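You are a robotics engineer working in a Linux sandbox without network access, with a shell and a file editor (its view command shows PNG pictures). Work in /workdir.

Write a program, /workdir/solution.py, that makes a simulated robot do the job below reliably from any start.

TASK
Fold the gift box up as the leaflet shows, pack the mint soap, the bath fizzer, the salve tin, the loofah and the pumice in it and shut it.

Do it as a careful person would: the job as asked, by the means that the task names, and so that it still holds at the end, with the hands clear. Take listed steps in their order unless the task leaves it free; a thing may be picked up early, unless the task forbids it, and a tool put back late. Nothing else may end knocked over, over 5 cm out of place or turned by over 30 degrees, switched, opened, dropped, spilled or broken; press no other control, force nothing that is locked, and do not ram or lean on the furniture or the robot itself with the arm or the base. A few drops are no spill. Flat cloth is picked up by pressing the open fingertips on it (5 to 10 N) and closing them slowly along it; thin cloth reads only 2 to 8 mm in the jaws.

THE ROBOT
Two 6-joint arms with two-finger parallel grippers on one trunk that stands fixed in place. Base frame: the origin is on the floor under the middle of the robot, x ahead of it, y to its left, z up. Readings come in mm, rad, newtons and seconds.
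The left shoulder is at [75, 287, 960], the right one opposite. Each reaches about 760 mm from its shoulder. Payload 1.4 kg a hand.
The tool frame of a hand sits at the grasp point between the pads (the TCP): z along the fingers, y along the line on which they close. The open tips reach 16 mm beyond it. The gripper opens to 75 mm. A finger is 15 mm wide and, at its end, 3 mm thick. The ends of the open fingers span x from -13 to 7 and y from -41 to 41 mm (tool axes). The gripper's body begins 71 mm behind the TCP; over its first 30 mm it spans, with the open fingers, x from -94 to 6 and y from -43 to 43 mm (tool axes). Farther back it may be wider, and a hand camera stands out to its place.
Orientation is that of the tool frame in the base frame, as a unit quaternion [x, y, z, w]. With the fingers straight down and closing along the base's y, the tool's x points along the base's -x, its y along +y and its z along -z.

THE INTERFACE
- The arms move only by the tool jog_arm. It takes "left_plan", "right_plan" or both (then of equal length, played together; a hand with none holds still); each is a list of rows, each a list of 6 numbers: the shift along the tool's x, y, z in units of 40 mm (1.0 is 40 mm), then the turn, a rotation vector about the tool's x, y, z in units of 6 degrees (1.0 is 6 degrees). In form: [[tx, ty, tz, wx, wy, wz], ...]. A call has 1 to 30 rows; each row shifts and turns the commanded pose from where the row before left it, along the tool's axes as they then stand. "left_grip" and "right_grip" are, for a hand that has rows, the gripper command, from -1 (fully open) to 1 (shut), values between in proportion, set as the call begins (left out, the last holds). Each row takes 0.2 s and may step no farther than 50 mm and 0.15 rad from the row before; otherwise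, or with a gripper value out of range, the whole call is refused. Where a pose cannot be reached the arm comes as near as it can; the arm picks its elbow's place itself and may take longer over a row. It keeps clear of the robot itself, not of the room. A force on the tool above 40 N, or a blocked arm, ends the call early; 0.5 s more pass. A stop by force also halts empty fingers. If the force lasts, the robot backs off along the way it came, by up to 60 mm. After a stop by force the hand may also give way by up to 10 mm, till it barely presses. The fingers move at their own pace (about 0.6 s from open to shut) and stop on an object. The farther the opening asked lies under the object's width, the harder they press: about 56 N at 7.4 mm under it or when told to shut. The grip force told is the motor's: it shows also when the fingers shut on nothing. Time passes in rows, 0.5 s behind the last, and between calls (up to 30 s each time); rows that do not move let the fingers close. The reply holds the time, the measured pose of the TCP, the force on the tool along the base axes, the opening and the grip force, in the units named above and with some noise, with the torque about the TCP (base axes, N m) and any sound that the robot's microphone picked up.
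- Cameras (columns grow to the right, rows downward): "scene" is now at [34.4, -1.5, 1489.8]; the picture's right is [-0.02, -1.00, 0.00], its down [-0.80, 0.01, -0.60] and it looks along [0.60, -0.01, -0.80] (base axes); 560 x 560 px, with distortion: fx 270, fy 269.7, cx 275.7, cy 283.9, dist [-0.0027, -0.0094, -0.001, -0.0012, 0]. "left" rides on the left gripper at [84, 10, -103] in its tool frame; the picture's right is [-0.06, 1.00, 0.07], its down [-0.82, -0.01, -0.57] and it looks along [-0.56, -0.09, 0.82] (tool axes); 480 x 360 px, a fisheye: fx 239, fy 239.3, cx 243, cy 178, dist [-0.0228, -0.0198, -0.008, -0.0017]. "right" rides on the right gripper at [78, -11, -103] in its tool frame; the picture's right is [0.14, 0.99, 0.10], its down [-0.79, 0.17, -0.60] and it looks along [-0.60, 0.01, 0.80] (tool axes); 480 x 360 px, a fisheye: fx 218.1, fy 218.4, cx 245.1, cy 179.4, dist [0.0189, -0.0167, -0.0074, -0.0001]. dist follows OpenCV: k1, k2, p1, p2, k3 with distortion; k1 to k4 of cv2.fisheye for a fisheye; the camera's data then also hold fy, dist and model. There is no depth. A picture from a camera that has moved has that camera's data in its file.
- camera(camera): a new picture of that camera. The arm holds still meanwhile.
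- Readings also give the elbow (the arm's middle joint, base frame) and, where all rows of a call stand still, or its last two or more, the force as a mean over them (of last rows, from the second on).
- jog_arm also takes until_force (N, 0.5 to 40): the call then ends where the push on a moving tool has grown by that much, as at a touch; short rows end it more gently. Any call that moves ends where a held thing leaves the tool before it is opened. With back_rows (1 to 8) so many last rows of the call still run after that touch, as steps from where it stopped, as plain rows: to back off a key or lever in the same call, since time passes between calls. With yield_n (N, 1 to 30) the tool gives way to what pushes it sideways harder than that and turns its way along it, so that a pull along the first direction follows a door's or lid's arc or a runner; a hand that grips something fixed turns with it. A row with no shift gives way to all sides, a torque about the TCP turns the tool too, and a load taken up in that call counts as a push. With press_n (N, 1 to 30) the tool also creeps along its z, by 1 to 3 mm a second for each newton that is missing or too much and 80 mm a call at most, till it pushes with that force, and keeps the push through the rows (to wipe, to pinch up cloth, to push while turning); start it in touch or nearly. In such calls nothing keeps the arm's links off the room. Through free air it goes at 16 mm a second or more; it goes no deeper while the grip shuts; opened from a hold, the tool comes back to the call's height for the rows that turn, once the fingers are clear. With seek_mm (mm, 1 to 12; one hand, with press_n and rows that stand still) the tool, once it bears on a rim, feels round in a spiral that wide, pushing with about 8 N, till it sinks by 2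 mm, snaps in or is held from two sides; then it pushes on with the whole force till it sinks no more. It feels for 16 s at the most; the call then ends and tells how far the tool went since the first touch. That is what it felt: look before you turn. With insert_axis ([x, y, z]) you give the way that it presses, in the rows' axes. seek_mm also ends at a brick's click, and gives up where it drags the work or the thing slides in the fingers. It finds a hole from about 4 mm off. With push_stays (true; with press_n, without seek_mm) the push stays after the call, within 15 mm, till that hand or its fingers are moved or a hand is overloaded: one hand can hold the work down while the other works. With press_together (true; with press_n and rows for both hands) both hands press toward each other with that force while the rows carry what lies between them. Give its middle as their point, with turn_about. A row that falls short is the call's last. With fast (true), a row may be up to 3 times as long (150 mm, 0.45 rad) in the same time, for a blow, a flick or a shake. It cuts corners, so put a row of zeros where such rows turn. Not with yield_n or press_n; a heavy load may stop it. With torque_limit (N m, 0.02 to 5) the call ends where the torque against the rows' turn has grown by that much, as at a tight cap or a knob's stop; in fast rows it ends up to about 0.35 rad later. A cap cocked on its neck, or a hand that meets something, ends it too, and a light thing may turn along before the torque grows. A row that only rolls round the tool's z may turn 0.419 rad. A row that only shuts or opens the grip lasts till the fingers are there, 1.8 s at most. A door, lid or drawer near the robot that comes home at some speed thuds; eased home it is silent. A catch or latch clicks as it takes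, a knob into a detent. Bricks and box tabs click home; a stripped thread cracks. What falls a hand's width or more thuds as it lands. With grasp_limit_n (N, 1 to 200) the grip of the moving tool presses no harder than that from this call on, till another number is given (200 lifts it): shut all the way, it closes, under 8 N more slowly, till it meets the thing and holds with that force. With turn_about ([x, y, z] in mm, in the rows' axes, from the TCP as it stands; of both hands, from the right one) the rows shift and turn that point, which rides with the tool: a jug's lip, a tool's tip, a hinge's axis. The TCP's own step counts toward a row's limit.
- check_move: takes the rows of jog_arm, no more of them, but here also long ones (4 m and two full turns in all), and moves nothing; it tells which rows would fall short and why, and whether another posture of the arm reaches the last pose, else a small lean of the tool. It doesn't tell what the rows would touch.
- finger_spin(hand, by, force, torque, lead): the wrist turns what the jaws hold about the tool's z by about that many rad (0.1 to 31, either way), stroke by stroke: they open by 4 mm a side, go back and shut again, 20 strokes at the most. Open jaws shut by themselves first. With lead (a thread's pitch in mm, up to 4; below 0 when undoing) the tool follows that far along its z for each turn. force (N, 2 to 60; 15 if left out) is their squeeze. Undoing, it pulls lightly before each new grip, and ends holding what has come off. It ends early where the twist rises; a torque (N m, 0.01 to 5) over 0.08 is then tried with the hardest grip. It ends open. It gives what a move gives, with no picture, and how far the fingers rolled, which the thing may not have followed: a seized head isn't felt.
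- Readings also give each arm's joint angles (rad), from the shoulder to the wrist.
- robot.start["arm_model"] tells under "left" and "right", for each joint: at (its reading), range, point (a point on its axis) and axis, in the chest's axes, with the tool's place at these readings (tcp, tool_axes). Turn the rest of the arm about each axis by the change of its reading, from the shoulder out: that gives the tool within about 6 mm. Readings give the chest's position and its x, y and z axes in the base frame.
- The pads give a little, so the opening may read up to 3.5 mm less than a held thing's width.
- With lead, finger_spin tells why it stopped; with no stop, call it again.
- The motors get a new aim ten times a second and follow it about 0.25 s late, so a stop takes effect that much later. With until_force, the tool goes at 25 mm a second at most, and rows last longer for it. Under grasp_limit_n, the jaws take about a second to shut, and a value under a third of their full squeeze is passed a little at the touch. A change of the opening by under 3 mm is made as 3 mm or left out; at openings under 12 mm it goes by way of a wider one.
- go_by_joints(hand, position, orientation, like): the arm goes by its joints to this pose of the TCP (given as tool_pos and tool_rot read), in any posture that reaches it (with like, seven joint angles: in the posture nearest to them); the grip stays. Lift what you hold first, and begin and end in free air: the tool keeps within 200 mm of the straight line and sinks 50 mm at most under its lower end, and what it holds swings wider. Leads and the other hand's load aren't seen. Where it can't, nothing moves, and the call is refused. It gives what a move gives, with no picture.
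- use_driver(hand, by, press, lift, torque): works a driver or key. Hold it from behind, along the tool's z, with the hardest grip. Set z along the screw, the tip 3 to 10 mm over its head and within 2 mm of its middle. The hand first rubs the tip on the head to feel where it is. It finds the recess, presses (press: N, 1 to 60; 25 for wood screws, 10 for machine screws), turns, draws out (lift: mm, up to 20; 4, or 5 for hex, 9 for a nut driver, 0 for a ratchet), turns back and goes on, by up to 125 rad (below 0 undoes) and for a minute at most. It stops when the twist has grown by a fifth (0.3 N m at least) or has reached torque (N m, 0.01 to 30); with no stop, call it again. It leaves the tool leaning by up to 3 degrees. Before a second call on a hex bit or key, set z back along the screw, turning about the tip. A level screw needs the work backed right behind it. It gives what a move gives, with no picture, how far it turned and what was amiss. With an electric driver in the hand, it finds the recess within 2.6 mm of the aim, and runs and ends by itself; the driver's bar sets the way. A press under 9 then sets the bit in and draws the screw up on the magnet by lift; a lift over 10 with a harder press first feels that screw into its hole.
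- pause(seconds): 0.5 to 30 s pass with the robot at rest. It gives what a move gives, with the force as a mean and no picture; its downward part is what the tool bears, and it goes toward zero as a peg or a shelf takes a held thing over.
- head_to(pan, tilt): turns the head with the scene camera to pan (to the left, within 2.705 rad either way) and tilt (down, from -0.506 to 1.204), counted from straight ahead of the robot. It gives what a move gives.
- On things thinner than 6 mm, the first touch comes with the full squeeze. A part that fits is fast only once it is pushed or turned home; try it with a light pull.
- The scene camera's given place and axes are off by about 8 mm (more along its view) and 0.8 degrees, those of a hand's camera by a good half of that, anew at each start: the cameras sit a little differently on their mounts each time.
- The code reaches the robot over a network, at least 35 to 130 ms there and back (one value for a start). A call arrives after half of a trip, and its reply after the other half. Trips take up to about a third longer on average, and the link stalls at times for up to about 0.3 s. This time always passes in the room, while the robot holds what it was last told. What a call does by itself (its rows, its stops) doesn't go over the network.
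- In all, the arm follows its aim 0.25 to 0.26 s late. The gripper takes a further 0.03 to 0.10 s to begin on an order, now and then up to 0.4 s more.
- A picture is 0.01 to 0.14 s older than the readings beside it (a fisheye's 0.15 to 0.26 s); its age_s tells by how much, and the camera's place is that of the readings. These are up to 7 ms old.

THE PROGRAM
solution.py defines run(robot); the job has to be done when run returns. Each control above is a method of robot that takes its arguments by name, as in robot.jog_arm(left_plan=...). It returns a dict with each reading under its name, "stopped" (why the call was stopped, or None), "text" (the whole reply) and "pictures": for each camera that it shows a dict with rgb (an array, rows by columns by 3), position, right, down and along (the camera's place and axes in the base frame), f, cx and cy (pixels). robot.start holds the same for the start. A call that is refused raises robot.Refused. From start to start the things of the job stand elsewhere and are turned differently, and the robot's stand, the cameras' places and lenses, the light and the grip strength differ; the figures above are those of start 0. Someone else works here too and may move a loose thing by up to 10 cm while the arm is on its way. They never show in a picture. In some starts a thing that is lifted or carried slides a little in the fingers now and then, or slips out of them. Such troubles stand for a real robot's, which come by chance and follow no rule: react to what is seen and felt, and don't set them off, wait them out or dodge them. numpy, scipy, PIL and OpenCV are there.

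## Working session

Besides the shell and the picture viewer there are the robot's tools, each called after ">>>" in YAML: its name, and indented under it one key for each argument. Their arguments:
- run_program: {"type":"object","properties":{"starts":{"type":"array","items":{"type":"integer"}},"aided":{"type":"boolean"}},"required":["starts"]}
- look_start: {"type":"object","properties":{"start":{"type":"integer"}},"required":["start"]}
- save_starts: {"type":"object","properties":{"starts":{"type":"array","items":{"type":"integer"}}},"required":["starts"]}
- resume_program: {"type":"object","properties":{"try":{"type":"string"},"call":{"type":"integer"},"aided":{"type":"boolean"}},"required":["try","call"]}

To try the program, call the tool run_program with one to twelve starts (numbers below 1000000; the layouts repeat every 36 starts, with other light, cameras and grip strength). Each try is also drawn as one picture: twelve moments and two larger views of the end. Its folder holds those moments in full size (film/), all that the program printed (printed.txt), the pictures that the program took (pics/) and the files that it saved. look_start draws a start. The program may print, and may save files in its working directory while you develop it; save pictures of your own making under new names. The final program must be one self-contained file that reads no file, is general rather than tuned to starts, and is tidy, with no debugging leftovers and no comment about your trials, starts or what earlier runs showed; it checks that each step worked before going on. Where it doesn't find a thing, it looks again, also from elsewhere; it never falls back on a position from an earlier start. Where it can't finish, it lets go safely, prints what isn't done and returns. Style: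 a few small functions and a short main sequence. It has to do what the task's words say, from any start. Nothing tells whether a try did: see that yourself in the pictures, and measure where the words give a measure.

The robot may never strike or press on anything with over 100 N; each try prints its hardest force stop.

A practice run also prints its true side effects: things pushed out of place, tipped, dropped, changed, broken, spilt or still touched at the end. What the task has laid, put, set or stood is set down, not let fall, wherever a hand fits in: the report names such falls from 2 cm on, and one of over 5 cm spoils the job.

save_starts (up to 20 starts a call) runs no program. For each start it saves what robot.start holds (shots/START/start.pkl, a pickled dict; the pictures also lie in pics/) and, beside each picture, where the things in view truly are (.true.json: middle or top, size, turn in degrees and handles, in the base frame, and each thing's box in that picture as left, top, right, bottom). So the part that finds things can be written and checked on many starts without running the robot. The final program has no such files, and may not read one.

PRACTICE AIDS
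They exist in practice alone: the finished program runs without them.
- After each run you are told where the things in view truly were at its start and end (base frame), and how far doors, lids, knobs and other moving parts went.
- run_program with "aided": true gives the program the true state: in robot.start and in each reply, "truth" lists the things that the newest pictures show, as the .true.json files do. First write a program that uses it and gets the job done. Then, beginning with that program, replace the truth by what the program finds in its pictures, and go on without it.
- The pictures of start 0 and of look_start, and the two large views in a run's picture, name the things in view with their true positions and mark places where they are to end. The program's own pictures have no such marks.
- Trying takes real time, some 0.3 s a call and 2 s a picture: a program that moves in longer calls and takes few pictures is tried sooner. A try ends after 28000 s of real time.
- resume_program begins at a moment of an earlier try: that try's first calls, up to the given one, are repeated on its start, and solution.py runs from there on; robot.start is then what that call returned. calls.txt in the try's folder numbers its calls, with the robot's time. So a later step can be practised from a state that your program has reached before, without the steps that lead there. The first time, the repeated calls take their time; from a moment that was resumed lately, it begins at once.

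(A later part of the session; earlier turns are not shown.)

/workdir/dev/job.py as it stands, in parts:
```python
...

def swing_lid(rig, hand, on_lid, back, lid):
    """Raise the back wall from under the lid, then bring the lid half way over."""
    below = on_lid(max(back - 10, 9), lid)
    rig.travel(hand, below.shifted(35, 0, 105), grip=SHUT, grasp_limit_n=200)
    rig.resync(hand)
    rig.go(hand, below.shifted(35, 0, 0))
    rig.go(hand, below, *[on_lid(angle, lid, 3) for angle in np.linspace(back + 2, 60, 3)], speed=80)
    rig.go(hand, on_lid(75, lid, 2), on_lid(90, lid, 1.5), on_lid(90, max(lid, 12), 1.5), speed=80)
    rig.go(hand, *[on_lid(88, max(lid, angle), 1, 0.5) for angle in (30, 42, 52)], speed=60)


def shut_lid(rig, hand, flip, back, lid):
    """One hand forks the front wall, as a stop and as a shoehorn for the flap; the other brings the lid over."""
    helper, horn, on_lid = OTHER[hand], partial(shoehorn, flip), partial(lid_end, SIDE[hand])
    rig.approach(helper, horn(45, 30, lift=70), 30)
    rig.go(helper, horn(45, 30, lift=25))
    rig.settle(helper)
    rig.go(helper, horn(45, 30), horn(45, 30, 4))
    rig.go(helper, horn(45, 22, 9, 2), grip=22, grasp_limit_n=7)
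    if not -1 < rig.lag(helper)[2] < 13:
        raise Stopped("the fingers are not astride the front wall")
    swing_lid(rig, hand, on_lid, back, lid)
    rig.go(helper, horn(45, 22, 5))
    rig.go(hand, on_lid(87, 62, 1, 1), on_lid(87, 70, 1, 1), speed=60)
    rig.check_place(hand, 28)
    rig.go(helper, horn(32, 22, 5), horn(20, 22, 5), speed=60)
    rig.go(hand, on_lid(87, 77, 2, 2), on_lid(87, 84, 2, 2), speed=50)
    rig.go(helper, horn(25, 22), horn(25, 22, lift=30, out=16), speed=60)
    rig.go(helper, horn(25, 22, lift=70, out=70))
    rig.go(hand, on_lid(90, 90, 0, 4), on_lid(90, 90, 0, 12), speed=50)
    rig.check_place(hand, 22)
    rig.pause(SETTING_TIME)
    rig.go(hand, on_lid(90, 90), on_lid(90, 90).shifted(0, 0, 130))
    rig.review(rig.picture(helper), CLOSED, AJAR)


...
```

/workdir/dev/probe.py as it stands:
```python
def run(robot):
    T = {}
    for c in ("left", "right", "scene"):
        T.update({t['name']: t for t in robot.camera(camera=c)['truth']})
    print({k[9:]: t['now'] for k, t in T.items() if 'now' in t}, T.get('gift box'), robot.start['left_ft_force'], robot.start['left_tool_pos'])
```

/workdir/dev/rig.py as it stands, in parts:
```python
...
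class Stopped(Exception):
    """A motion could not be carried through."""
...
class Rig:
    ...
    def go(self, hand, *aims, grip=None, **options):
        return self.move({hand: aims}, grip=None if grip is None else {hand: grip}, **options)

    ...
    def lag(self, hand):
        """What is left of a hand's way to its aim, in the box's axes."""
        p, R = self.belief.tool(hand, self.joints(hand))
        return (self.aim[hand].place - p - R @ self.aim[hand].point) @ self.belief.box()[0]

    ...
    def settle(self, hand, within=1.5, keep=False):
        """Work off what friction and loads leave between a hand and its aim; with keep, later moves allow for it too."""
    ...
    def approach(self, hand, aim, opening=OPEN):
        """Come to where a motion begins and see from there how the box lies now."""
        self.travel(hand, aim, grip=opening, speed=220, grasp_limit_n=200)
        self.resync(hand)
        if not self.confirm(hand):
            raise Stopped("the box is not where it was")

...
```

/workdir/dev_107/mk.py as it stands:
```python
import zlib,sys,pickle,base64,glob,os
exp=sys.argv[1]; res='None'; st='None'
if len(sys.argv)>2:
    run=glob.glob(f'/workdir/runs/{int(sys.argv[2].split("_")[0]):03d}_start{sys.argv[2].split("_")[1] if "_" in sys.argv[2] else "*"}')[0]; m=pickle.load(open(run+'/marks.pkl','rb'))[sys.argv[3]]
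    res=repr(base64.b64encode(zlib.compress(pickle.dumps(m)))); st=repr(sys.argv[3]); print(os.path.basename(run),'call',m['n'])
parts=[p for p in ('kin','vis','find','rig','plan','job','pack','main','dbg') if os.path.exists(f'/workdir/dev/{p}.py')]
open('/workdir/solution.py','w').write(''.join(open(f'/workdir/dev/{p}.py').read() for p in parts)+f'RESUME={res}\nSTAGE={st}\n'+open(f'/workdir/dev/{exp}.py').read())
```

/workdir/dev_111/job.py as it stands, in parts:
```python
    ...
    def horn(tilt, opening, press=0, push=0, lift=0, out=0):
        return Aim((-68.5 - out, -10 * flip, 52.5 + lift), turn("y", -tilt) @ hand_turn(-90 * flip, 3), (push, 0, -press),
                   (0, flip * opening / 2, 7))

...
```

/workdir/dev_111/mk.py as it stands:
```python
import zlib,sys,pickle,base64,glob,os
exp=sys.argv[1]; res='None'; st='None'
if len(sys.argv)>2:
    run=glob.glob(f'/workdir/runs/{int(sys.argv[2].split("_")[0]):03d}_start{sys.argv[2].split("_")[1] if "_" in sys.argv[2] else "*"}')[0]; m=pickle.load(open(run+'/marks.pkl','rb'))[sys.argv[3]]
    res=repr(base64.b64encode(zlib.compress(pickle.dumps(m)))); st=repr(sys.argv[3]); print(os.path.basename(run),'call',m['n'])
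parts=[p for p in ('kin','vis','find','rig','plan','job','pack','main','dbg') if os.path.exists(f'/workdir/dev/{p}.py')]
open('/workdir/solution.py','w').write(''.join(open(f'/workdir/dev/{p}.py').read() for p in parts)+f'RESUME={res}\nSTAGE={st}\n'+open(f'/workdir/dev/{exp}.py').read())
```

View /tmp/a.png

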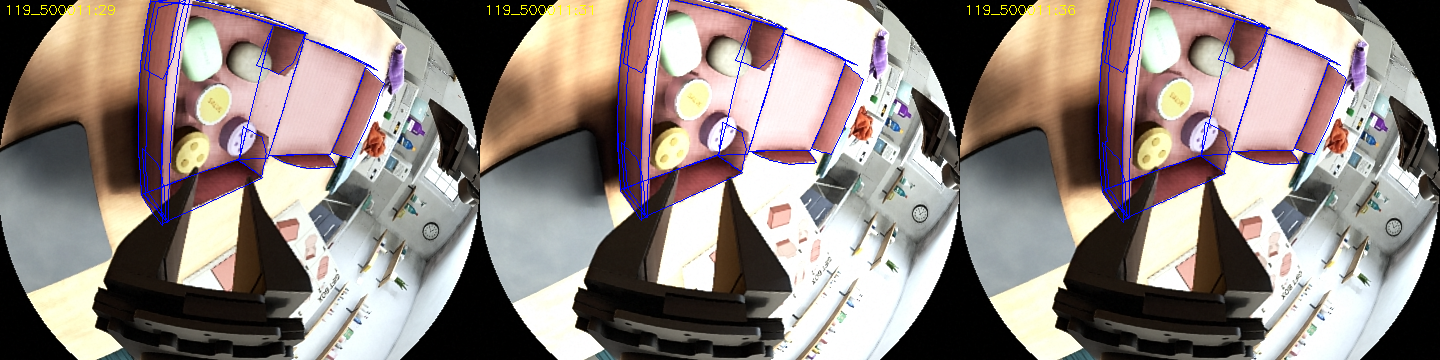

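```bash
cd /workdir && python3 - <<'E'
def sub(f,a,b):
    s=open(f).read(); assert s.count(a)==1,(f,a); open(f,'w').write(s.replace(a,b))
f='dev/job.py'
sub(f,'''    rig.approach(helper, horn(45, 30, lift=70), 30)
    rig.go(helper, horn(45, 30, lift=25))
    rig.settle(helper)
    rig.go(helper, horn(45, 30), horn(45, 30, 4))
    rig.go(helper, horn(45, 22, 9, 2), grip=22, grasp_limit_n=7)
    if not -1 < rig.lag(helper)[2] < 13:
        raise Stopped("the fingers are not astride the front wall")
''','''    straddle_front(rig, helper, horn)
''')
sub(f,'''def swing_lid(''','''def straddle_front(rig, hand, horn):
    """Set the fingers astride the front wall and feel that they sit on it."""
    rig.approach(hand, horn(45, 44, lift=72), 44)
    rig.go(hand, horn(45, 44, lift=42, out=-3))
    rig.settle(hand)
    rig.go(hand, horn(45, 44, out=-3))
    rig.go(hand, horn(45, 30, 4), grip=30)
    rig.go(hand, horn(45, 22, 9, 2), grip=22, grasp_limit_n=7)
    if not -2 < rig.lag(hand)[2] < 14:
        raise Stopped("the fingers are not astride the front wall")


def swing_lid(''')
E
python3 dev/mk.py e1 119_500011 860
```

```text
119_start500011 call 860
```

>>> resume_program:
  try: "119_start500011"
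  call: 860
  aided: true

```text
start 500011: the program ran to its end; ended at 1364 s after 74 calls; force stops 1, the hardest at 48 N; side effects: none; picture: runs/121_start500011/film.png
truly, at the start (base frame, mm): gift box middle [358.0, 343.0, 747.0], turned -76.0 degrees; mint soap middle [372.0, 74.0, 764.0], turned 19.0 degrees; gift box inside top [359.0, 344.0, 748.0], turned -76.0 degrees; bath fizzer middle [480.0, 27.0, 765.0], turned -118.0 degrees; salve tin middle [456.0, 83.0, 764.0], turned 66.0 degrees; loofah middle [397.0, 4.0, 766.0]; pumice middle [442.0, -61.0, 765.0], turned 137.0 degrees; gift box right front ear middle [287.0, 202.0, 747.0], turned to -0.0 degrees (shut 90.0, open 0.0); gift box right side middle [386.0, 226.0, 747.0], turned to 0.0 degrees (shut 90.0, open 0.0); gift box front wall middle [259.0, 320.0, 747.0], turned to -0.0 degrees (shut 90.0, open 0.0); gift box wall top middle [232.0, 313.0, 747.0], turned to -0.0 degrees (shut 90.0, open 0.0); gift box inner wall middle [206.0, 307.0, 747.0], turned to -0.0 degrees (shut 90.0, open 0.0); gift box right back ear middle [484.0, 249.0, 747.0], turned to 0.0 degrees (shut 90.0, open 0.0); gift box back wall middle [456.0, 367.0, 747.0], turned to -0.0 degrees (shut 90.0, open 0.0); gift box left front ear middle [230.0, 437.0, 747.0], turned to -0.0 degrees (shut 90.0, open 0.0); gift box left side middle [329.0, 461.0, 747.0], turned to 0.0 degrees (shut 90.0, open 0.0)
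truly, at the end (base frame, mm): gift box middle [357.0, 236.0, 747.0], turned 9.0 degrees; mint soap middle [305.0, 193.0, 758.0], turned 40.0 degrees; gift box inside top [356.0, 238.0, 748.0], turned 9.0 degrees; bath fizzer middle [394.0, 282.0, 759.0], turned 117.0 degrees; salve tin middle [352.0, 220.0, 758.0], turned 60.0 degrees; loofah middle [407.0, 209.0, 760.0]; pumice middle [303.0, 265.0, 759.0], turned 80.0 degrees; gift box lid flap middle [340.0, 340.0, 932.0], turned to 72.6 degrees (shut 90.0, open 0.0); gift box lid middle [338.0, 352.0, 853.0], turned to 38.6 degrees (shut 90.0, open 0.0); gift box left lid wing middle [251.0, 320.0, 858.0], turned to 92.6 degrees (shut 90.0, open 0.0); gift box right lid wing middle [431.0, 348.0, 858.0], turned to 92.0 degrees (shut 90.0, open 0.0); gift box back wall middle [342.0, 329.0, 764.0], turned to 46.1 degrees (shut 90.0, open 0.0); gift box left back ear middle [278.0, 298.0, 770.0], turned to 89.4 degrees (shut 90.0, open 0.0); gift box right back ear middle [413.0, 320.0, 771.0], turned to 89.2 degrees (shut 90.0, open 0.0); gift box left side middle [262.0, 221.0, 771.0], turned to 91.6 degrees (shut 90.0, open 0.0); gift box right side middle [452.0, 251.0, 771.0], turned to 90.6 degrees (shut 90.0, open 0.0)
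truly, parts that move: gift box right front ear turns from 90 (shut) to 0 (open) degrees: -0 at the start, -0 to -0 on the way, -0 at the end; gift box right side turns from 90 (shut) to 0 (open) degrees: 0 at the start, 0 to 90.6 on the way, 90.6 at the end; gift box front wall turns from 90 (shut) to 0 (open) degrees: -0 at the start, -0 to 90.5 on the way, 89.5 at the end; gift box wall top turns from 90 (shut) to 0 (open) degrees: -0 at the start, -0 to 94.5 on the way, 94.5 at the end; gift box inner wall turns from 90 (shut) to 0 (open) degrees: -0 at the start, -0 to 86 on the way, 84.7 at the end; gift box right back ear turns from 90 (shut) to 0 (open) degrees: 0 at the start, 0 to 89.2 on the way, 89.2 at the end; gift box back wall turns from 90 (shut) to 0 (open) degrees: -0 at the start, -0 to 90.6 on the way, 46.1 at the end; gift box left front ear turns from 90 (shut) to 0 (open) degrees: -0 at the start, -0 to -0 on the way, -0 at the end
```

```bash
cd /workdir && dev/L 1 v; dev/T 121_500011 860-900 | cut -c1-120; python3 dev/final.py | tail -1
```

```text
##### 121_start500011 
861 shut L 
RECOVER the fingers are not astri front=89 top=93/81 inner=86/99 back=21 flap=72 ls=92 lfe=90 lbe=88/100 lw=92 rs=91 rfe=90 rbe=89/96 rw=92 
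877 carry ll [336 248 90] > lbe=92/100 
894 shut L !! 904 row 1 (R hand): the held thing L the tool; the commande !! 914 row 5 (R hand): the held thing L the tool; the commande !! 916 row 8 (L hand): the force on the tool passed its limit at 4 
RECOVER stopped in row 8 (L ha <s#6:55> back=37/43 lid=38/33 
925 carry ll [348 229 100] <l#7:43> 
RECOVER the box is not where it w <s#8:54> back=46 lid=39 
END budget 
862 r -68,-10,124 d -5,-1,-1 F -5,5,1 w44 rfe=90 rs=91 front=89 top=94 inner=86 rbe=89 back=21 lfe=90 ls=92 lbe=88 lw=92
866 r -66,-10,94 d -2,0,0 F -3,3,2 w44  [-7 6 2] -1.5
867 r -66,-10,94 d 0,0,2 F -1,1,0 w44  
868 r -66,-10,94 d 0,-1,0 F -5,6,1 w44  
869 r -66,-10,52 d 13,-12,42 F -5,4,9 w44  [6 4 2] 1.5
870 r -68,-10,52 d 9,-11,30 F -3,0,10 w29  [8 5 2] 1.5
871 r -68,-10,52 d 6,-10,23 F -5,1,13 w22  [9 5 2] 1.5
873 r -97,-8,141 d 2,3,-5 F 0,1,-1 w42  [7 6 2] 1.5
874 r -733,92,196 d 2,-5,-2 F 2,5,-2 w42  
878 l 10,95,110 d 0,3,-1 F -2,3,1 w38  [-4 1 2] -0.8
882 l 10,95,60 d 1,0,1 F 0,1,2 w38  [-1 3 2] -1.1
883 l 10,95,29 d -1,-2,6 F -1,3,12 w38 lbe=92 
885 l 3,109,35 d -1,-5,3 F 2,-1,2 w2 ls=90 [-8 5 2] -3.1
886 l 10,96,29 d 0,-6,7 F 1,1,12 w2  [ 6 -7 2] 1.0
888 l 10,96,110 d -2,0,0 F 1,-1,-2 w30 ls=92 [ 4 -13 2] 1.0
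891 l 312,86,196 d -1,-3,1 F 0,-1,0 w30  
895 r -68,-10,124 d -2,-1,2 F -4,4,0 w45  [0 0 2] -1.1
899 r -66,-10,94 d -2,-1,0 F -3,2,1 w45  [-6 5 2] -1.2
900 r -66,-10,94 d 0,-1,2 F 0,0,0 w45  
1957 lines; longest 142
```

```bash
cd /workdir; dev/T 121_500011 900-924 | cut -c1-120; dev/T 119_500011 861-872 | cut -c1-100; cp dev/probe.py solution.py; sed -i "s/'left_ft_force'/'right_ft_force'], robot.start['right_wrist_torque'], robot.start['right_joint angles'/;s/'left_tool_pos'/'right_tool_pos'/" solution.py
```

```text
900 r -66,-10,94 d 0,-1,2 F 0,0,0 w45  [-6 5 2] -1.2
901 r -66,-10,94 d 1,0,1 F 0,-1,1 w45  
902 r -66,-10,52 d 13,-7,41 F 0,-1,5 w45  [9 0 2] 0.8
903 r -68,-10,52 d 1,-3,5 F 0,-1,2 w30  [11 0 2] 1.8
905 r -68,-10,52 d 6,-1,1 F 4,-2,6 w22  [15 -1 2] 1.8
905 r -68,-10,52 d 6,-1,1 F 4,-2,6 w22  
906 l 301,0,146 d -1,2,-1 F 0,0,1 w0  
908 l 301,0,41 d 0,-1,3 F 0,-1,1 w0  
909 l 175,0,168 d -9,0,1 F 3,-2,0 w0 lid=8 [13 -1 9] 1.8 tilt5
910 l 52,0,173 d -2,0,0 F 3,-2,-1 w0  [11 -1 16] 1.8 tilt11
911 l -16,0,132 d 1,-1,1 F 2,0,3 w0 back=91 lid=50 [ 9 -1 25] 1.8 tilt18
912 r -68,-10,52 d -3,-1,-7 F 1,0,2 w22  
913 l -34,0,101 d 25,-5,9 F 9,1,12 w0 lid=58 flap=51 [ 0 -5 9] -0.2 tilt6
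915 r -68,-10,52 d -14,-1,-16 F -6,4,2 w23 back=85 lid=56 flap=78 [-13 -7 2] 0.8
915 r -68,-10,52 d -14,-1,-16 F -6,4,2 w23  
918 l -6,-1,196 d -1,4,-7 F -1,-1,-1 w20 lbe=89 lid=72 flap=112 [-31 -13 2] -2.2
920 r -122,-12,129 d 1,1,-4 F 7,-7,1 w43 lid=52 flap=73 [-23 -13 2] -2.2
921 l 306,92,196 d -2,-3,-7 F -2,0,1 w20  [-16 -5 2] 3.8
922 r -735,101,196 d 7,8,-4 F 1,2,-2 w43 back=37 lid=38 
861 r -68,-10,122 d -6,-2,-1 F -5,5,1 w30  [-3 0 1] -1.0
865 r -68,-10,77 d 2,0,8 F -4,3,1 w30  [-7 6 2] -1.5
866 r -68,-10,77 d 3,-1,7 F 1,-1,0 w30  
867 r -68,-10,77 d 2,-1,6 F 0,1,2 w30  
868 r -68,-10,77 d 2,-1,6 F 3,-3,2 w30  
869 r -68,-10,77 d 3,0,5 F 2,0,3 w30  
870 r -68,-10,77 d 3,-1,5 F -1,2,4 w30  
871 r -68,-10,52 d 9,-3,25 F -1,0,8 w30  
872 r -68,-10,52 d 7,-1,17 F -2,1,12 w23  
```

>>> resume_program:
  try: "121_start500011"
  call: 869
  aided: true

```text
start 500011: the program ran to its end; ended at 1259 s after 3 calls; force stops 0; side effects: gb front is still touched; gb roll is still touched; picture: runs/122_start500011/film.png
truly, at the start (base frame, mm): gift box middle [358.0, 343.0, 747.0], turned -76.0 degrees; mint soap middle [372.0, 74.0, 764.0], turned 19.0 degrees; gift box inside top [359.0, 344.0, 748.0], turned -76.0 degrees; bath fizzer middle [480.0, 27.0, 765.0], turned -118.0 degrees; salve tin middle [456.0, 83.0, 764.0], turned 66.0 degrees; loofah middle [397.0, 4.0, 766.0]; pumice middle [442.0, -61.0, 765.0], turned 137.0 degrees; gift box right front ear middle [287.0, 202.0, 747.0], turned to -0.0 degrees (shut 90.0, open 0.0); gift box right side middle [386.0, 226.0, 747.0], turned to 0.0 degrees (shut 90.0, open 0.0); gift box front wall middle [259.0, 320.0, 747.0], turned to -0.0 degrees (shut 90.0, open 0.0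); gift box wall top middle [232.0, 313.0, 747.0], turned to -0.0 degrees (shut 90.0, open 0.0); gift box inner wall middle [206.0, 307.0, 747.0], turned to -0.0 degrees (shut 90.0, open 0.0); gift box right back ear middle [484.0, 249.0, 747.0], turned to 0.0 degrees (shut 90.0, open 0.0); gift box back wall middle [456.0, 367.0, 747.0], turned to -0.0 degrees (shut 90.0, open 0.0); gift box left front ear middle [230.0, 437.0, 747.0], turned to -0.0 degrees (shut 90.0, open 0.0); gift box left side middle [329.0, 461.0, 747.0], turned to 0.0 degrees (shut 90.0, open 0.0)
truly, at the end (base frame, mm): gift box middle [348.0, 261.0, 747.0], turned 3.0 degrees; mint soap middle [294.0, 227.0, 758.0], turned 33.0 degrees; gift box inside top [348.0, 263.0, 748.0], turned 3.0 degrees; bath fizzer middle [391.0, 310.0, 759.0], turned 113.0 degrees; salve tin middle [345.0, 253.0, 758.0], turned 55.0 degrees; loofah middle [396.0, 235.0, 760.0]; pumice middle [299.0, 297.0, 759.0], turned 76.0 degrees; gift box wall top middle [351.0, 189.0, 795.0], turned to 93.4 degrees (shut 90.0, open 0.0); gift box front wall middle [352.0, 185.0, 771.0], turned to 90.0 degrees (shut 90.0, open 0.0); gift box inner wall middle [351.0, 192.0, 771.0], turned to 85.7 degrees (shut 90.0, open 0.0); gift box right side middle [444.0, 266.0, 771.0], turned to 90.6 degrees (shut 90.0, open 0.0); gift box left side middle [252.0, 257.0, 771.0], turned to 91.6 degrees (shut 90.0, open 0.0); gift box lid flap middle [334.0, 517.0, 834.0], turned to 71.7 degrees (shut 90.0, open 0.0); gift box right back ear middle [412.0, 339.0, 771.0], turned to 88.6 degrees (shut 90.0, open 0.0); gift box left back ear middle [276.0, 332.0, 770.0], turned to 87.5 degrees (shut 90.0, open 0.0); gift box back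 wall middle [342.0, 361.0, 756.0], turned to 21.4 degrees (shut 90.0, open 0.0)
truly, parts that move: gift box right front ear turns from 90 (shut) to 0 (open) degrees: -0 at the start, -0 to -0 on the way, -0 at the end; gift box right side turns from 90 (shut) to 0 (open) degrees: 0 at the start, 0 to 90.6 on the way, 90.6 at the end; gift box front wall turns from 90 (shut) to 0 (open) degrees: -0 at the start, -0 to 90 on the way, 90 at the end; gift box wall top turns from 90 (shut) to 0 (open) degrees: -0 at the start, -0 to 93.5 on the way, 93.4 at the end; gift box inner wall turns from 90 (shut) to 0 (open) degrees: -0 at the start, -0 to 85.7 on the way, 85.7 at the end; gift box right back ear turns from 90 (shut) to 0 (open) degrees: 0 at the start, 0 to 88.6 on the way, 88.6 at the end; gift box back wall turns from 90 (shut) to 0 (open) degrees: -0 at the start, -0 to 21.4 on the way, 21.4 at the end; gift box left front ear turns from 90 (shut) to 0 (open) degrees: -0 at the start, -0 to -0 on the way, -0 at the end
{'wall top': 93.4, 'front wall': 90.0, 'inner wall': 85.7, 'right side': 90.6, 'left side': 91.6, 'lid flap': 71.7, 'right back ear': 88.6, 'left back ear': 87.5, 'back wall': 21.4} {'name': 'gift box', 'centre': [348.0, 261.0, 747.0], 'size': [193.0, 153.0, 3.0], 'yaw': 3.0, 'tilt': 0, 'foot_top_z': [745.0, 748.0]} [-3.8, -4.6, 8.2] [-0.13, 0.02, -0.02] [0.803, 0.922, 0.0, 1.435, 0.002, 1.047, 1.04] [372.9, 191.6, 832.6]
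```

```bash
cd /workdir && python3 dev/final.py | tail -1; python3 - <<'E'
import glob,cv2,numpy as np
P=sorted(glob.glob('/workdir/runs/122_*/pics/*.png'),key=lambda f:int(f.split('/')[-1].split('_')[0]))[-2:]
cv2.imwrite('/tmp/a.png',np.hstack([cv2.resize(cv2.imread(P[0]),(640,480)),cv2.resize(cv2.imread(P[1])[150:450,130:530],(640,480))]))
E
```

```text
1957 lines; longest 142
```

View /tmp/a.png

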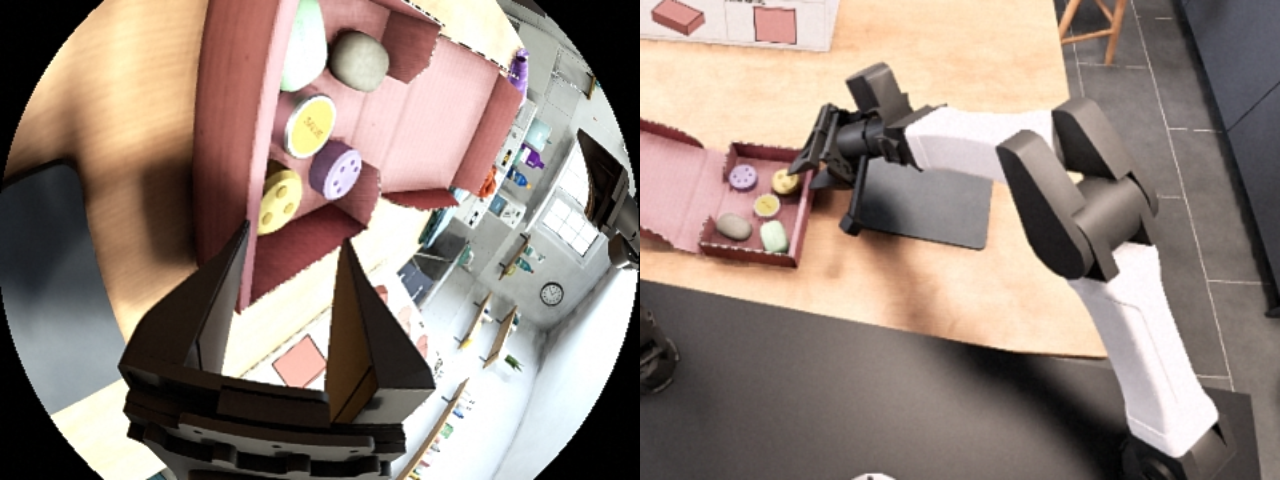

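```bash
cd /workdir && wc -l dev/*.py && grep -n "^def \|^class " dev/job.py
```

```text
    21 dev/cal.py
   125 dev/dbg.py
    40 dev/dry.py
    30 dev/dry2.py
    10 dev/e1.py
     4 dev/e2.py
     4 dev/ed.py
    42 dev/ev.py
    15 dev/feas.py
    24 dev/final.py
   220 dev/find.py
   361 dev/job.py
   112 dev/kin.py
   109 dev/main.py
     7 dev/mk.py
    15 dev/mont.py
    30 dev/off.py
   250 dev/pack.py
   215 dev/plan.py
     5 dev/probe.py
    43 dev/replay.py
   309 dev/rig.py
     9 dev/shares.py
     8 dev/tab.py
    14 dev/tops.py
   361 dev/vis.py
  2383 total
15:def astride(name, flip, lean, inset, tilt, opening=OPEN, press=0, lift=0, share=0):
25:def lift_edge(rig, hand, flip, lean, name, folds):
41:def scoop_up(rig, hand, flip, lean, name, folds):
58:def bend_over(rig, hand, flip, lean, name, folds):
82:def crease_ways(name, folds=None):
90:def hold_down(rig, hand, spot):
97:def let_up(rig, hand, spot):
102:def spot(u, v, *orientation):
106:def pushing(yaw, direction, slant=0):
113:def tuck_ear(rig, hand, held, name, angle, yaw):
145:def ear_ways(name, folds=None):
154:def pitched(aim, u, degrees, lift):
160:def tip_over(rig, hand, grip, name, degrees):
170:def tip_ways(name, folds=None):
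176:def press_top(rig, hand, top):
190:def rolled(rig):
197:def fork(flip, lean, finger, u, w, tilt, opening, push=0, press=0):
203:def pinch_home(rig, hand, held, flip, lean):
221:def raise_front(rig, hand, outer):
232:def turn_inner_wall(rig, hand, inner, bent):
255:def roll_front(rig, hand, held, flip, lean, folds):
272:def forking_ways(motion, **details):
277:def roll_ways(name, folds=None):
281:def pinch_again(rig, hand, held, flip, lean):
290:def lock_tabs(rig, hand, top):
298:def lock_ways(name, folds=None):
303:def shoehorn(flip, tilt, opening, press=0, push=0, lift=0, out=0):
309:def lid_end(s, back, lid, push=0, press=0):
317:def straddle_front(rig, hand, horn):
329:def swing_lid(rig, hand, on_lid, back, lid):
340:def shut_lid(rig, hand, flip, back, lid):
359:def shut_ways(name, folds=None):
```

```bash
cd /workdir && cat dev/job.py
```

```text
HINGES = {"left side": ((0, 96.5), (0, 1), 49.5), "right side": ((0, -96.5), (0, -1), 49.5),
          "left wing": ((205, 91.5), (0, 1), 40.8), "right wing": ((205, -91.5), (0, -1), 40.8),
          "flap": ((268.5, 0), (1, 0), 40.5)}
SETTING_TIME = 10
SPRING = 0.59
OVERBEND = {"side": 152.5, "wing": 157, "flap": 122}
CLOSED = {"back": (88, 1), "lid": (93, 6), "flap": (86, 2)}
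AJAR = {"back": (48, 10), "lid": (40, 15)}
SPRUNG = {"front": (50, 8), "top": (48, 10), "inner": (15, 20)}
FLAT = {"front": (18, 10), "top": (0, 3), "inner": (0, 3)}


def astride(name, flip, lean, inset, tilt, opening=OPEN, press=0, lift=0, share=0):
    """An aim across a hinge, tilted inward about the inner fingertip, which stands so far inside the hinge."""
    hinge, out = (vec(*part, 0) for part in HINGES[name][:2])
    down = vec(0, 0, -1)
    R = turn(np.cross(down, out), tilt) @ np.array([np.cross(flip * out, down), flip * out, down]).T
    R, along = R @ turn("y", lean), vec(0, flip * share, 0)
    corner = TIP - (5 * np.sign(lean), flip * (opening / 2 + 3), 0)
    return Aim(hinge - inset * out + (0, 0, CARD + lift) + R @ along, R, press * down, corner + along)


def lift_edge(rig, hand, flip, lean, name, folds):
    """Start a crease: one finger holds the card down, the other catches the panel's edge, and the hand tilts."""
    width, angle = HINGES[name][2], max(folds[name], 0)
    at, (share, press) = partial(astride, name, flip, lean, 73 - width * cos(angle)), (12, 24) if angle < 6 else (0, 19)
    rig.approach(hand, at(-2.3, lift=70))
    rig.go(hand, at(-2.3, lift=6 + width * sin(angle)))
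    rig.settle(hand)
    rig.go(hand, at(-2.3), at(-2.3, press=press, share=share), speed=50)
    rig.feel_floor(hand)
    rig.go(hand, at(-2.3, 70, press, share=share), grip=50, grasp_limit_n=17)
    rig.go(hand, at(30, 56, press), speed=50)
    rig.go(hand, at(33, press=8), grip=OPEN, speed=80)
    rig.go(hand, at(0, press=3), at(0), at(0, lift=70))
    rig.review(rig.picture(hand), {name: (15 + angle, 12)})


def scoop_up(rig, hand, flip, lean, name, folds):
    """Get a finger under a raised panel, pinch the panel upright and bend it a little beyond."""
    at, inward = partial(astride, name, flip, lean, 5), -vec(*HINGES[name][1], 0) * np.interp(folds[name], (35, 60), (0, 10))
    rig.approach(hand, at(-2.3, lift=70))
    rig.go(hand, at(-2.3, lift=12 + 50 * sin(folds[name])).shifted(*inward))
    rig.settle(hand)
    rig.go(hand, at(-8, 56, lift=7).shifted(*inward), grip=56)
    rig.go(hand, at(-15, 30, lift=8), at(-15, 3, lift=2), at(-15, 3, 3, 2), grip=SHUT, grasp_limit_n=40)
    rig.grip(hand, SHUT, 40)
    rig.go(hand, at(0, 3, 3, 2), at(30, 3, 3, 3))
    rig.pause(2)
    rig.go(hand, at(-10, 3, 2, 2), at(-10, 3, lift=2))
    rig.grip(hand, 36)
    rig.go(hand, at(0, 3, lift=70))
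    rig.review(rig.picture(hand), {name: (66, 10)})


def bend_over(rig, hand, flip, lean, name, folds):
    """Pinch a standing panel and hold it bent far over, since card springs back; the hand may brush the wall opposite."""
    def at(fold, depth=18, press=0):
        R = astride(name, flip, lean, 0, fold - 90).R
        return Aim((*HINGES[name][0], CARD / 2), R, (0, 0, -press), TIP + (0, 0, depth))

    most = OVERBEND[name.split()[-1]]
    start, rest = max(folds[name], 75), SPRING * most
    brushed = [wall for wall, angle in folds.items() if "side" in name and "side" in wall and angle > 80]
    rig.approach(hand, at(90, 100), 44)
    rig.go(hand, at(start, 60))
    rig.settle(hand)
    rig.go(hand, at(start))
    rig.grip(hand, SHUT, 45)
    rig.check(hand, 1.0, 6.0)
    rig.go(hand, at(90, press=4), at(most - 25, press=4), at(most, press=4))
    rig.pause(SETTING_TIME)
    rig.go(hand, at(most - 25, press=3), at(rest, press=2), at(rest))
    rig.grip(hand, 30)
    rig.go(hand, at(rest, 60), at(90, 100))
    ears = {ear: (-14, 6) for ear in FOLDS if PANELS[ear][0] in (name, *brushed)}
    rig.review(rig.picture(hand), {**dict.fromkeys(brushed, (88, 7)), name: (rest, 3), **ears})


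def crease_ways(name, folds=None):
    folds = folds or {name: 70}
    motion = lift_edge if folds[name] < 22 else scoop_up if folds[name] < 55 else bend_over
    movable = max(folds.values()) >= 55
    leans = (0, 10, -10) if motion is bend_over else (0,) if movable else (0, 12, -12, 22, -22)
    return [partial(motion, hand=hand, flip=flip, lean=lean, name=name, folds=folds) for lean, hand, flip in product(leans, SIDE, (1, -1))]


def hold_down(rig, hand, spot):
    """Pin the box to the table with shut fingertips."""
    rig.approach(hand, spot.shifted(0, 0, 90), SHUT)
    rig.go(hand, spot.shifted(0, 0, 17), spot, spot.pressing(18))
    rig.feel_floor(hand)


def let_up(rig, hand, spot):
    rig.go(hand, spot, spot.shifted(*(vec(0, 0, 50) - 50 * spot.R[:, 2])))
    rig.park(hand)


def spot(u, v, *orientation):
    return Aim((u, v, CARD), hand_turn(*orientation))


def pushing(yaw, direction, slant=0):
    """A hand leant just so far along a push that the tapering fingers' front slants no more than given."""
    R = hand_turn(yaw)
    taper = np.degrees(np.arctan(max(-R[:, 0] @ direction, 0) + 0.3 * abs(R[:, 1] @ direction)))
    return turn(np.cross(direction, (0, 0, 1)), max(taper - slant, 0)) @ R


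def tuck_ear(rig, hand, held, name, angle, yaw):
    """Sweep an ear far round with shut fingers, then set its side upright again.

    At first only the fingers' tip touches the ear, low down; a higher push would tip the side in and jam the ear.
    """
    side, end, _ = name.split()
    s, e = SIDE[side], 1 if end == "back" else -1

    def at(sweep, lift=0):
        radius, height = np.interp(sweep, (45, 115), (45, 40)), np.interp(sweep, (30, 75, 110), (12, 32, 35))
        place = (e * (73.2 + radius * cos(sweep)), s * (100 - radius * sin(sweep)), height + lift)
        return Aim(place, pushing(s * yaw, -vec(e * sin(sweep), s * cos(sweep), 0), np.interp(sweep, (65, 95, 148), (-4, 18, 35))))

    def beside(v, w, push=0):
        return Aim((e * 50, s * v, w), at(0).R, (0, -s * push, 0))

    hold_down(rig, OTHER[hand], held)
    start = min(angle, -10) - 32
    rig.approach(hand, at(start, 80), SHUT)
    rig.go(hand, at(start))
    rig.go(hand, *[at(sweep) for sweep in np.linspace(start, 158 + 10 * e, 9)[1:]], speed=80)
    rig.pause(3)
    likely = 88 + 4 * e if rig.arrived(hand, 21) else 55
    rig.go(hand, at(110), at(62), at(62, 55), speed=80)
    rig.go(hand, beside(135, 75), beside(135, 38))
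    rig.go(hand, beside(98, 38, 1.5), beside(125, 38), beside(110, 110), speed=80)
    close = rig.picture(hand)
    rig.park(hand)
    let_up(rig, OTHER[hand], held)
    rig.review(close, {name: (likely, 12), side + " side": (88, 2)})


def ear_ways(name, folds=None):
    angle = folds[name] if folds else -14
    yaws = (0, 25, 50, 85, -25) if "back" in name else (75, 100, 130, 160, 55, 35)
    holds = [(hand, spot(0, -10 * s, s * yaw, 10, 35 * s)) for yaw in (10, -20, 50) for hand, s in SIDE.items()]
    holds += [("left", spot(-160, -60, *turned)) for turned in ((0, 35), (60, 38, 9), (30, 30, -27), (-75, 20, 36))]
    holds += [("left", spot(180, -70, 0, 20, 36)), ("left", spot(-36, -49, 108, 31, -19))]
    return [partial(tuck_ear, hand=hand, held=held, name=name, angle=angle, yaw=yaw) for yaw in yaws for hand, held in holds]


def pitched(aim, u, degrees, lift):
    """An aim as it lies when the box is tipped about its floor's edge at u."""
    R, edge = turn("y", degrees), vec(u, 0, 0)
    return aim.within(R, edge - R @ edge + (0, 0, lift))


def tip_over(rig, hand, grip, name, degrees):
    """Start the front or back wall's crease by tipping the box over it, against the table."""
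    u = np.sign(degrees) * 76.5
    take_wall(rig, hand, grip)
    rig.go(hand, *[pitched(grip, u, share * degrees, 7) for share in (0.2, 0.45, 0.7, 1)], speed=60)
    rig.pause(SETTING_TIME)
    rig.go(hand, pitched(grip, u, degrees / 2, 4), grip)
    leave_wall(rig, hand, grip, {name: (20, 8)})


def tip_ways(name, folds=None):
    leans, degrees = ((-16, -8, 0), -48) if name == "front" else ((26, 34, 16), 62)
    return [partial(tip_over, hand=hand, grip=wall_grip(side, 1, lean, -25, CARD + 1), name=name, degrees=degrees)
            for hand, side, lean in product(SIDE, SIDE, leans)]


def press_top(rig, hand, top):
    """Feel about for the rolled wall's top and keep pressing on it; tells whether it was found."""
    for shift in (0, -4, 4, -8):
        aim = top.shifted(shift, 0, 0)
        rig.go(hand, aim.shifted(0, 0, 10))
        rig.settle(hand)
        rig.go(hand, aim, aim.pressing(16), speed=60)
        if rig.arrived(hand, 12):
            rig.go(hand, aim.pressing(23), speed=60)
            return True
        rig.go(hand, aim, aim.shifted(0, 0, 12))
    return False


def rolled(rig):
    """The folds of the rolled front wall; its top counts as home only if the tabs were heard to click."""
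    top = 81 if rig.clicked() else 75
    return {"front": (89, 1), "top": (top, 0), "inner": (180 - top, 0), "left side": (89, 1), "right side": (89, 1),
            "left front ear": (90, 0), "right front ear": (90, 0)}


def fork(flip, lean, finger, u, w, tilt, opening, push=0, press=0):
    """An aim across the front wall for the outer fingertip (-1), the inner one (1) or their middle."""
    across = finger * opening / 2 + 2 * (finger > 0)
    return Aim((u, 45 * flip, w), hand_turn(-90 * flip, lean, flip * tilt), (push, 0, -press), TIP + (0, flip * across, 0))


def pinch_home(rig, hand, held, flip, lean):
    """Pinch the rolled wall together while the other hand presses its tabs home."""
    helper, top, middle = OTHER[hand], Aim((-72, -65 * flip, 53), held.R), partial(fork, flip, lean, 0, -72)
    rig.go(hand, middle(8, 1, 0))
    rig.grip(hand, SHUT)
    rig.go(helper, held, held.shifted(0, -20 * flip, 70), top.shifted(0, 0, 18))
    rig.check(hand, 5.5, 20)
    rig.expect(rolled(rig))
    rig.look(helper)
    rig.grip(hand, SHUT, 9)
    press_top(rig, helper, top)
    rig.grip(hand, 30)
    rig.go(helper, top, top.shifted(15, -35 * flip, 60))
    rig.park(helper)
    rig.go(hand, middle(105, 10, 0))
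    rig.review(rig.picture(hand), rolled(rig))


def raise_front(rig, hand, outer):
    """Catch the long front panel under its edge and hold it upright for a while; it springs back about half way."""
    rig.go(hand, outer(-186, 10, 2, OPEN))
    rig.go(hand, outer(-174, 14, 6, OPEN), outer(-166, 27, 10, OPEN, 1), outer(-145, 51, 20, OPEN, 2), outer(-120, 68, 22, OPEN, 2), speed=80)
    rig.go(hand, outer(-99, 76, 15, 50, 2), outer(-80, 78, 12, 50, 2.5), grip=50)
    rig.expect({"front": (46, 4) if rig.arrived(hand, 15) else (15, 8)})
    rig.check_place(hand, 15)
    rig.pause(3)
    rig.go(hand, outer(-138, 58, 15, 50), outer(-165, 72, 0, 50), outer(-170, 115, -4, 50))


def turn_inner_wall(rig, hand, inner, bent):
    """Push the front panel upright again and on by its edge, as hard as it takes to fold the inner wall over.

    A panel that is bent already is met lower down and more gently.
    """
    def at(u, w, tilt, opening, push=0, press=0):
        return inner(u, min(w, 63) if bent else w, tilt, opening, push * (0.45 if bent else 1), press)

    rig.go(hand, inner(-167, 115, -9, 0), inner(-167, 95, -9, 0), grip=SHUT)
    rig.go(hand, at(-167, 54, -9, 0))
    rig.go(hand, at(-150, 56, 0, 0, 1), at(-131, 70, 10, 0, 1.5), speed=80)
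    rig.go(hand, at(-105, 83, 18, 50, 2), at(-75, 89, 24, 50, 4), speed=80, grip=50)
    for push in (5, 7.5, 10):
        rig.go(hand, at(-60, 86, 27, 50, push), speed=60)
        if rig.lag(hand)[0] < 7:
            rig.expect(SPRUNG)
            break
    back = np.minimum(rig.lag(hand) + 2, 0)
    rig.go(hand, at(-53, 79, 30, 50, push, 0.5 * push).shifted(*back), at(-43, 67, 30, 50, 0.5 * push, push).shifted(*back),
           at(-39, 53, 20, 50, 0, push + 2), speed=80)
    rig.check_place(hand, 15)


def roll_front(rig, hand, held, flip, lean, folds):
    """Raise the front wall, roll the inner wall over the ears and lock it."""
    outer, inner = (partial(fork, flip, lean, finger) for finger in (-1, 1))
    hold_down(rig, OTHER[hand], held)
    rig.travel(hand, outer(-150, 110, 0, OPEN).shifted(0, 140 * flip, 0), grip=OPEN)
    rig.expect({"front": (max(folds["front"], 28), 12)})
    rig.approach(hand, outer(-186, 110, 0, OPEN))
    if folds["front"] < 34:
        raise_front(rig, hand, outer)
    turn_inner_wall(rig, hand, inner, folds["top"] > 25)
    rig.go(hand, outer(-82, 30, 8, 42, 0, 8), outer(-81, 18, 3, 42, 0, 6), speed=80, grip=42)
    rig.expect({"inner": (40, 20)})
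    rig.grip(hand, 27)
    rig.go(hand, outer(-80, 8, 0, 27, 1, 6))
    pinch_home(rig, hand, held, flip, lean)


def forking_ways(motion, **details):
    return [partial(motion, hand=hand, flip=flip, lean=lean, held=spot(25, -10 * flip, yaw * flip, ahead, 34 * flip), **details)
            for lean in (10, 20, 27, 33) for hand, flip in SIDE.items() for yaw, ahead in ((10, 10), (45, -10), (105, 20))]


def roll_ways(name, folds=None):
    return forking_ways(roll_front, folds=folds or {"front": 20, "top": 0})


def pinch_again(rig, hand, held, flip, lean):
    above = fork(flip, lean, 0, -68, 110, 0, 0)
    rig.approach(OTHER[hand], held.shifted(0, 0, 90), SHUT)
    rig.go(OTHER[hand], held)
    rig.travel(hand, above.shifted(-60, 140 * flip, 0))
    rig.approach(hand, above, 50)
    pinch_home(rig, hand, held, flip, lean)


def lock_tabs(rig, hand, top):
    """Press the tabs home; if no top is felt, the wall may have sprung open."""
    rig.approach(hand, top.shifted(0, 0, 50), SHUT)
    others = [] if press_top(rig, hand, top) else [{**SPRUNG, "inner": (50, 15)}]
    rig.go(hand, top, top.shifted(0, 0, 60))
    rig.review(rig.picture(hand), rolled(rig), *others)


def lock_ways(name, folds=None):
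    return [partial(lock_tabs, hand=hand, top=Aim((-71, 0, 53), hand_turn(yaw, ahead)))
            for ahead, yaw, hand in product((0, 15), (0, -40, 40), SIDE)] + forking_ways(pinch_again)


def shoehorn(flip, tilt, opening, press=0, push=0, lift=0, out=0):
    """An aim across the front wall's top, tilted outward so that the inner finger leads the flap in."""
    return Aim((-68.5 - out, -10 * flip, 52.5 + lift), turn("y", -tilt) @ hand_turn(-90 * flip, 3), (push, 0, -press),
               (0, flip * opening / 2, 7))


def lid_end(s, back, lid, push=0, press=0):
    """An aim against the lid's far end at these angles of the back wall and the lid."""
    (R, t), lean = panel_frames({"back": back, "lid": lid})["lid"], hand_turn(-90 * s, 10, -22 * s)
    if back + lid < 65:
        return Aim(R @ vec(270, 0, 0) + t, lean, (-push, 0, 0), (0, -4 * s, -2))
    return Aim(R @ vec(250, 0, 0) + t, lean, R @ vec(0, 0, push) - (0, 0, press), (0, -2 * s, 16))


def straddle_front(rig, hand, horn):
    """Set the fingers astride the front wall and feel that they sit on it."""
    rig.approach(hand, horn(45, 44, lift=72), 44)
    rig.go(hand, horn(45, 44, lift=42, out=-3))
    rig.settle(hand)
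    rig.go(hand, horn(45, 44, out=-3))
    rig.go(hand, horn(45, 30, 4), grip=30)
    rig.go(hand, horn(45, 22, 9, 2), grip=22, grasp_limit_n=7)
    if not -2 < rig.lag(hand)[2] < 14:
        raise Stopped("the fingers are not astride the front wall")


def swing_lid(rig, hand, on_lid, back, lid):
    """Raise the back wall from under the lid, then bring the lid half way over."""
    below = on_lid(max(back - 10, 9), lid)
    rig.travel(hand, below.shifted(35, 0, 105), grip=SHUT, grasp_limit_n=200)
    rig.resync(hand)
    rig.go(hand, below.shifted(35, 0, 0))
    rig.go(hand, below, *[on_lid(angle, lid, 3) for angle in np.linspace(back + 2, 60, 3)], speed=80)
    rig.go(hand, on_lid(75, lid, 2), on_lid(90, lid, 1.5), on_lid(90, max(lid, 12), 1.5), speed=80)
    rig.go(hand, *[on_lid(88, max(lid, angle), 1, 0.5) for angle in (30, 42, 52)], speed=60)


def shut_lid(rig, hand, flip, back, lid):
    """One hand forks the front wall, as a stop and as a shoehorn for the flap; the other brings the lid over."""
    helper, horn, on_lid = OTHER[hand], partial(shoehorn, flip), partial(lid_end, SIDE[hand])
    straddle_front(rig, helper, horn)
    swing_lid(rig, hand, on_lid, back, lid)
    rig.go(helper, horn(45, 22, 5))
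    rig.go(hand, on_lid(87, 62, 1, 1), on_lid(87, 70, 1, 1), speed=60)
    rig.check_place(hand, 28)
    rig.go(helper, horn(32, 22, 5), horn(20, 22, 5), speed=60)
    rig.go(hand, on_lid(87, 77, 2, 2), on_lid(87, 84, 2, 2), speed=50)
    rig.go(helper, horn(25, 22), horn(25, 22, lift=30, out=16), speed=60)
    rig.go(helper, horn(25, 22, lift=70, out=70))
    rig.go(hand, on_lid(90, 90, 0, 4), on_lid(90, 90, 0, 12), speed=50)
    rig.check_place(hand, 22)
    rig.pause(SETTING_TIME)
    rig.go(hand, on_lid(90, 90), on_lid(90, 90).shifted(0, 0, 130))
    rig.review(rig.picture(helper), CLOSED, AJAR)


def shut_ways(name, folds=None):
    back, lid = (folds["back"], folds["lid"]) if folds else (20, 0)
    return [partial(shut_lid, hand=hand, flip=flip, back=back, lid=lid) for hand, flip in product(SIDE, (1, -1))]
```

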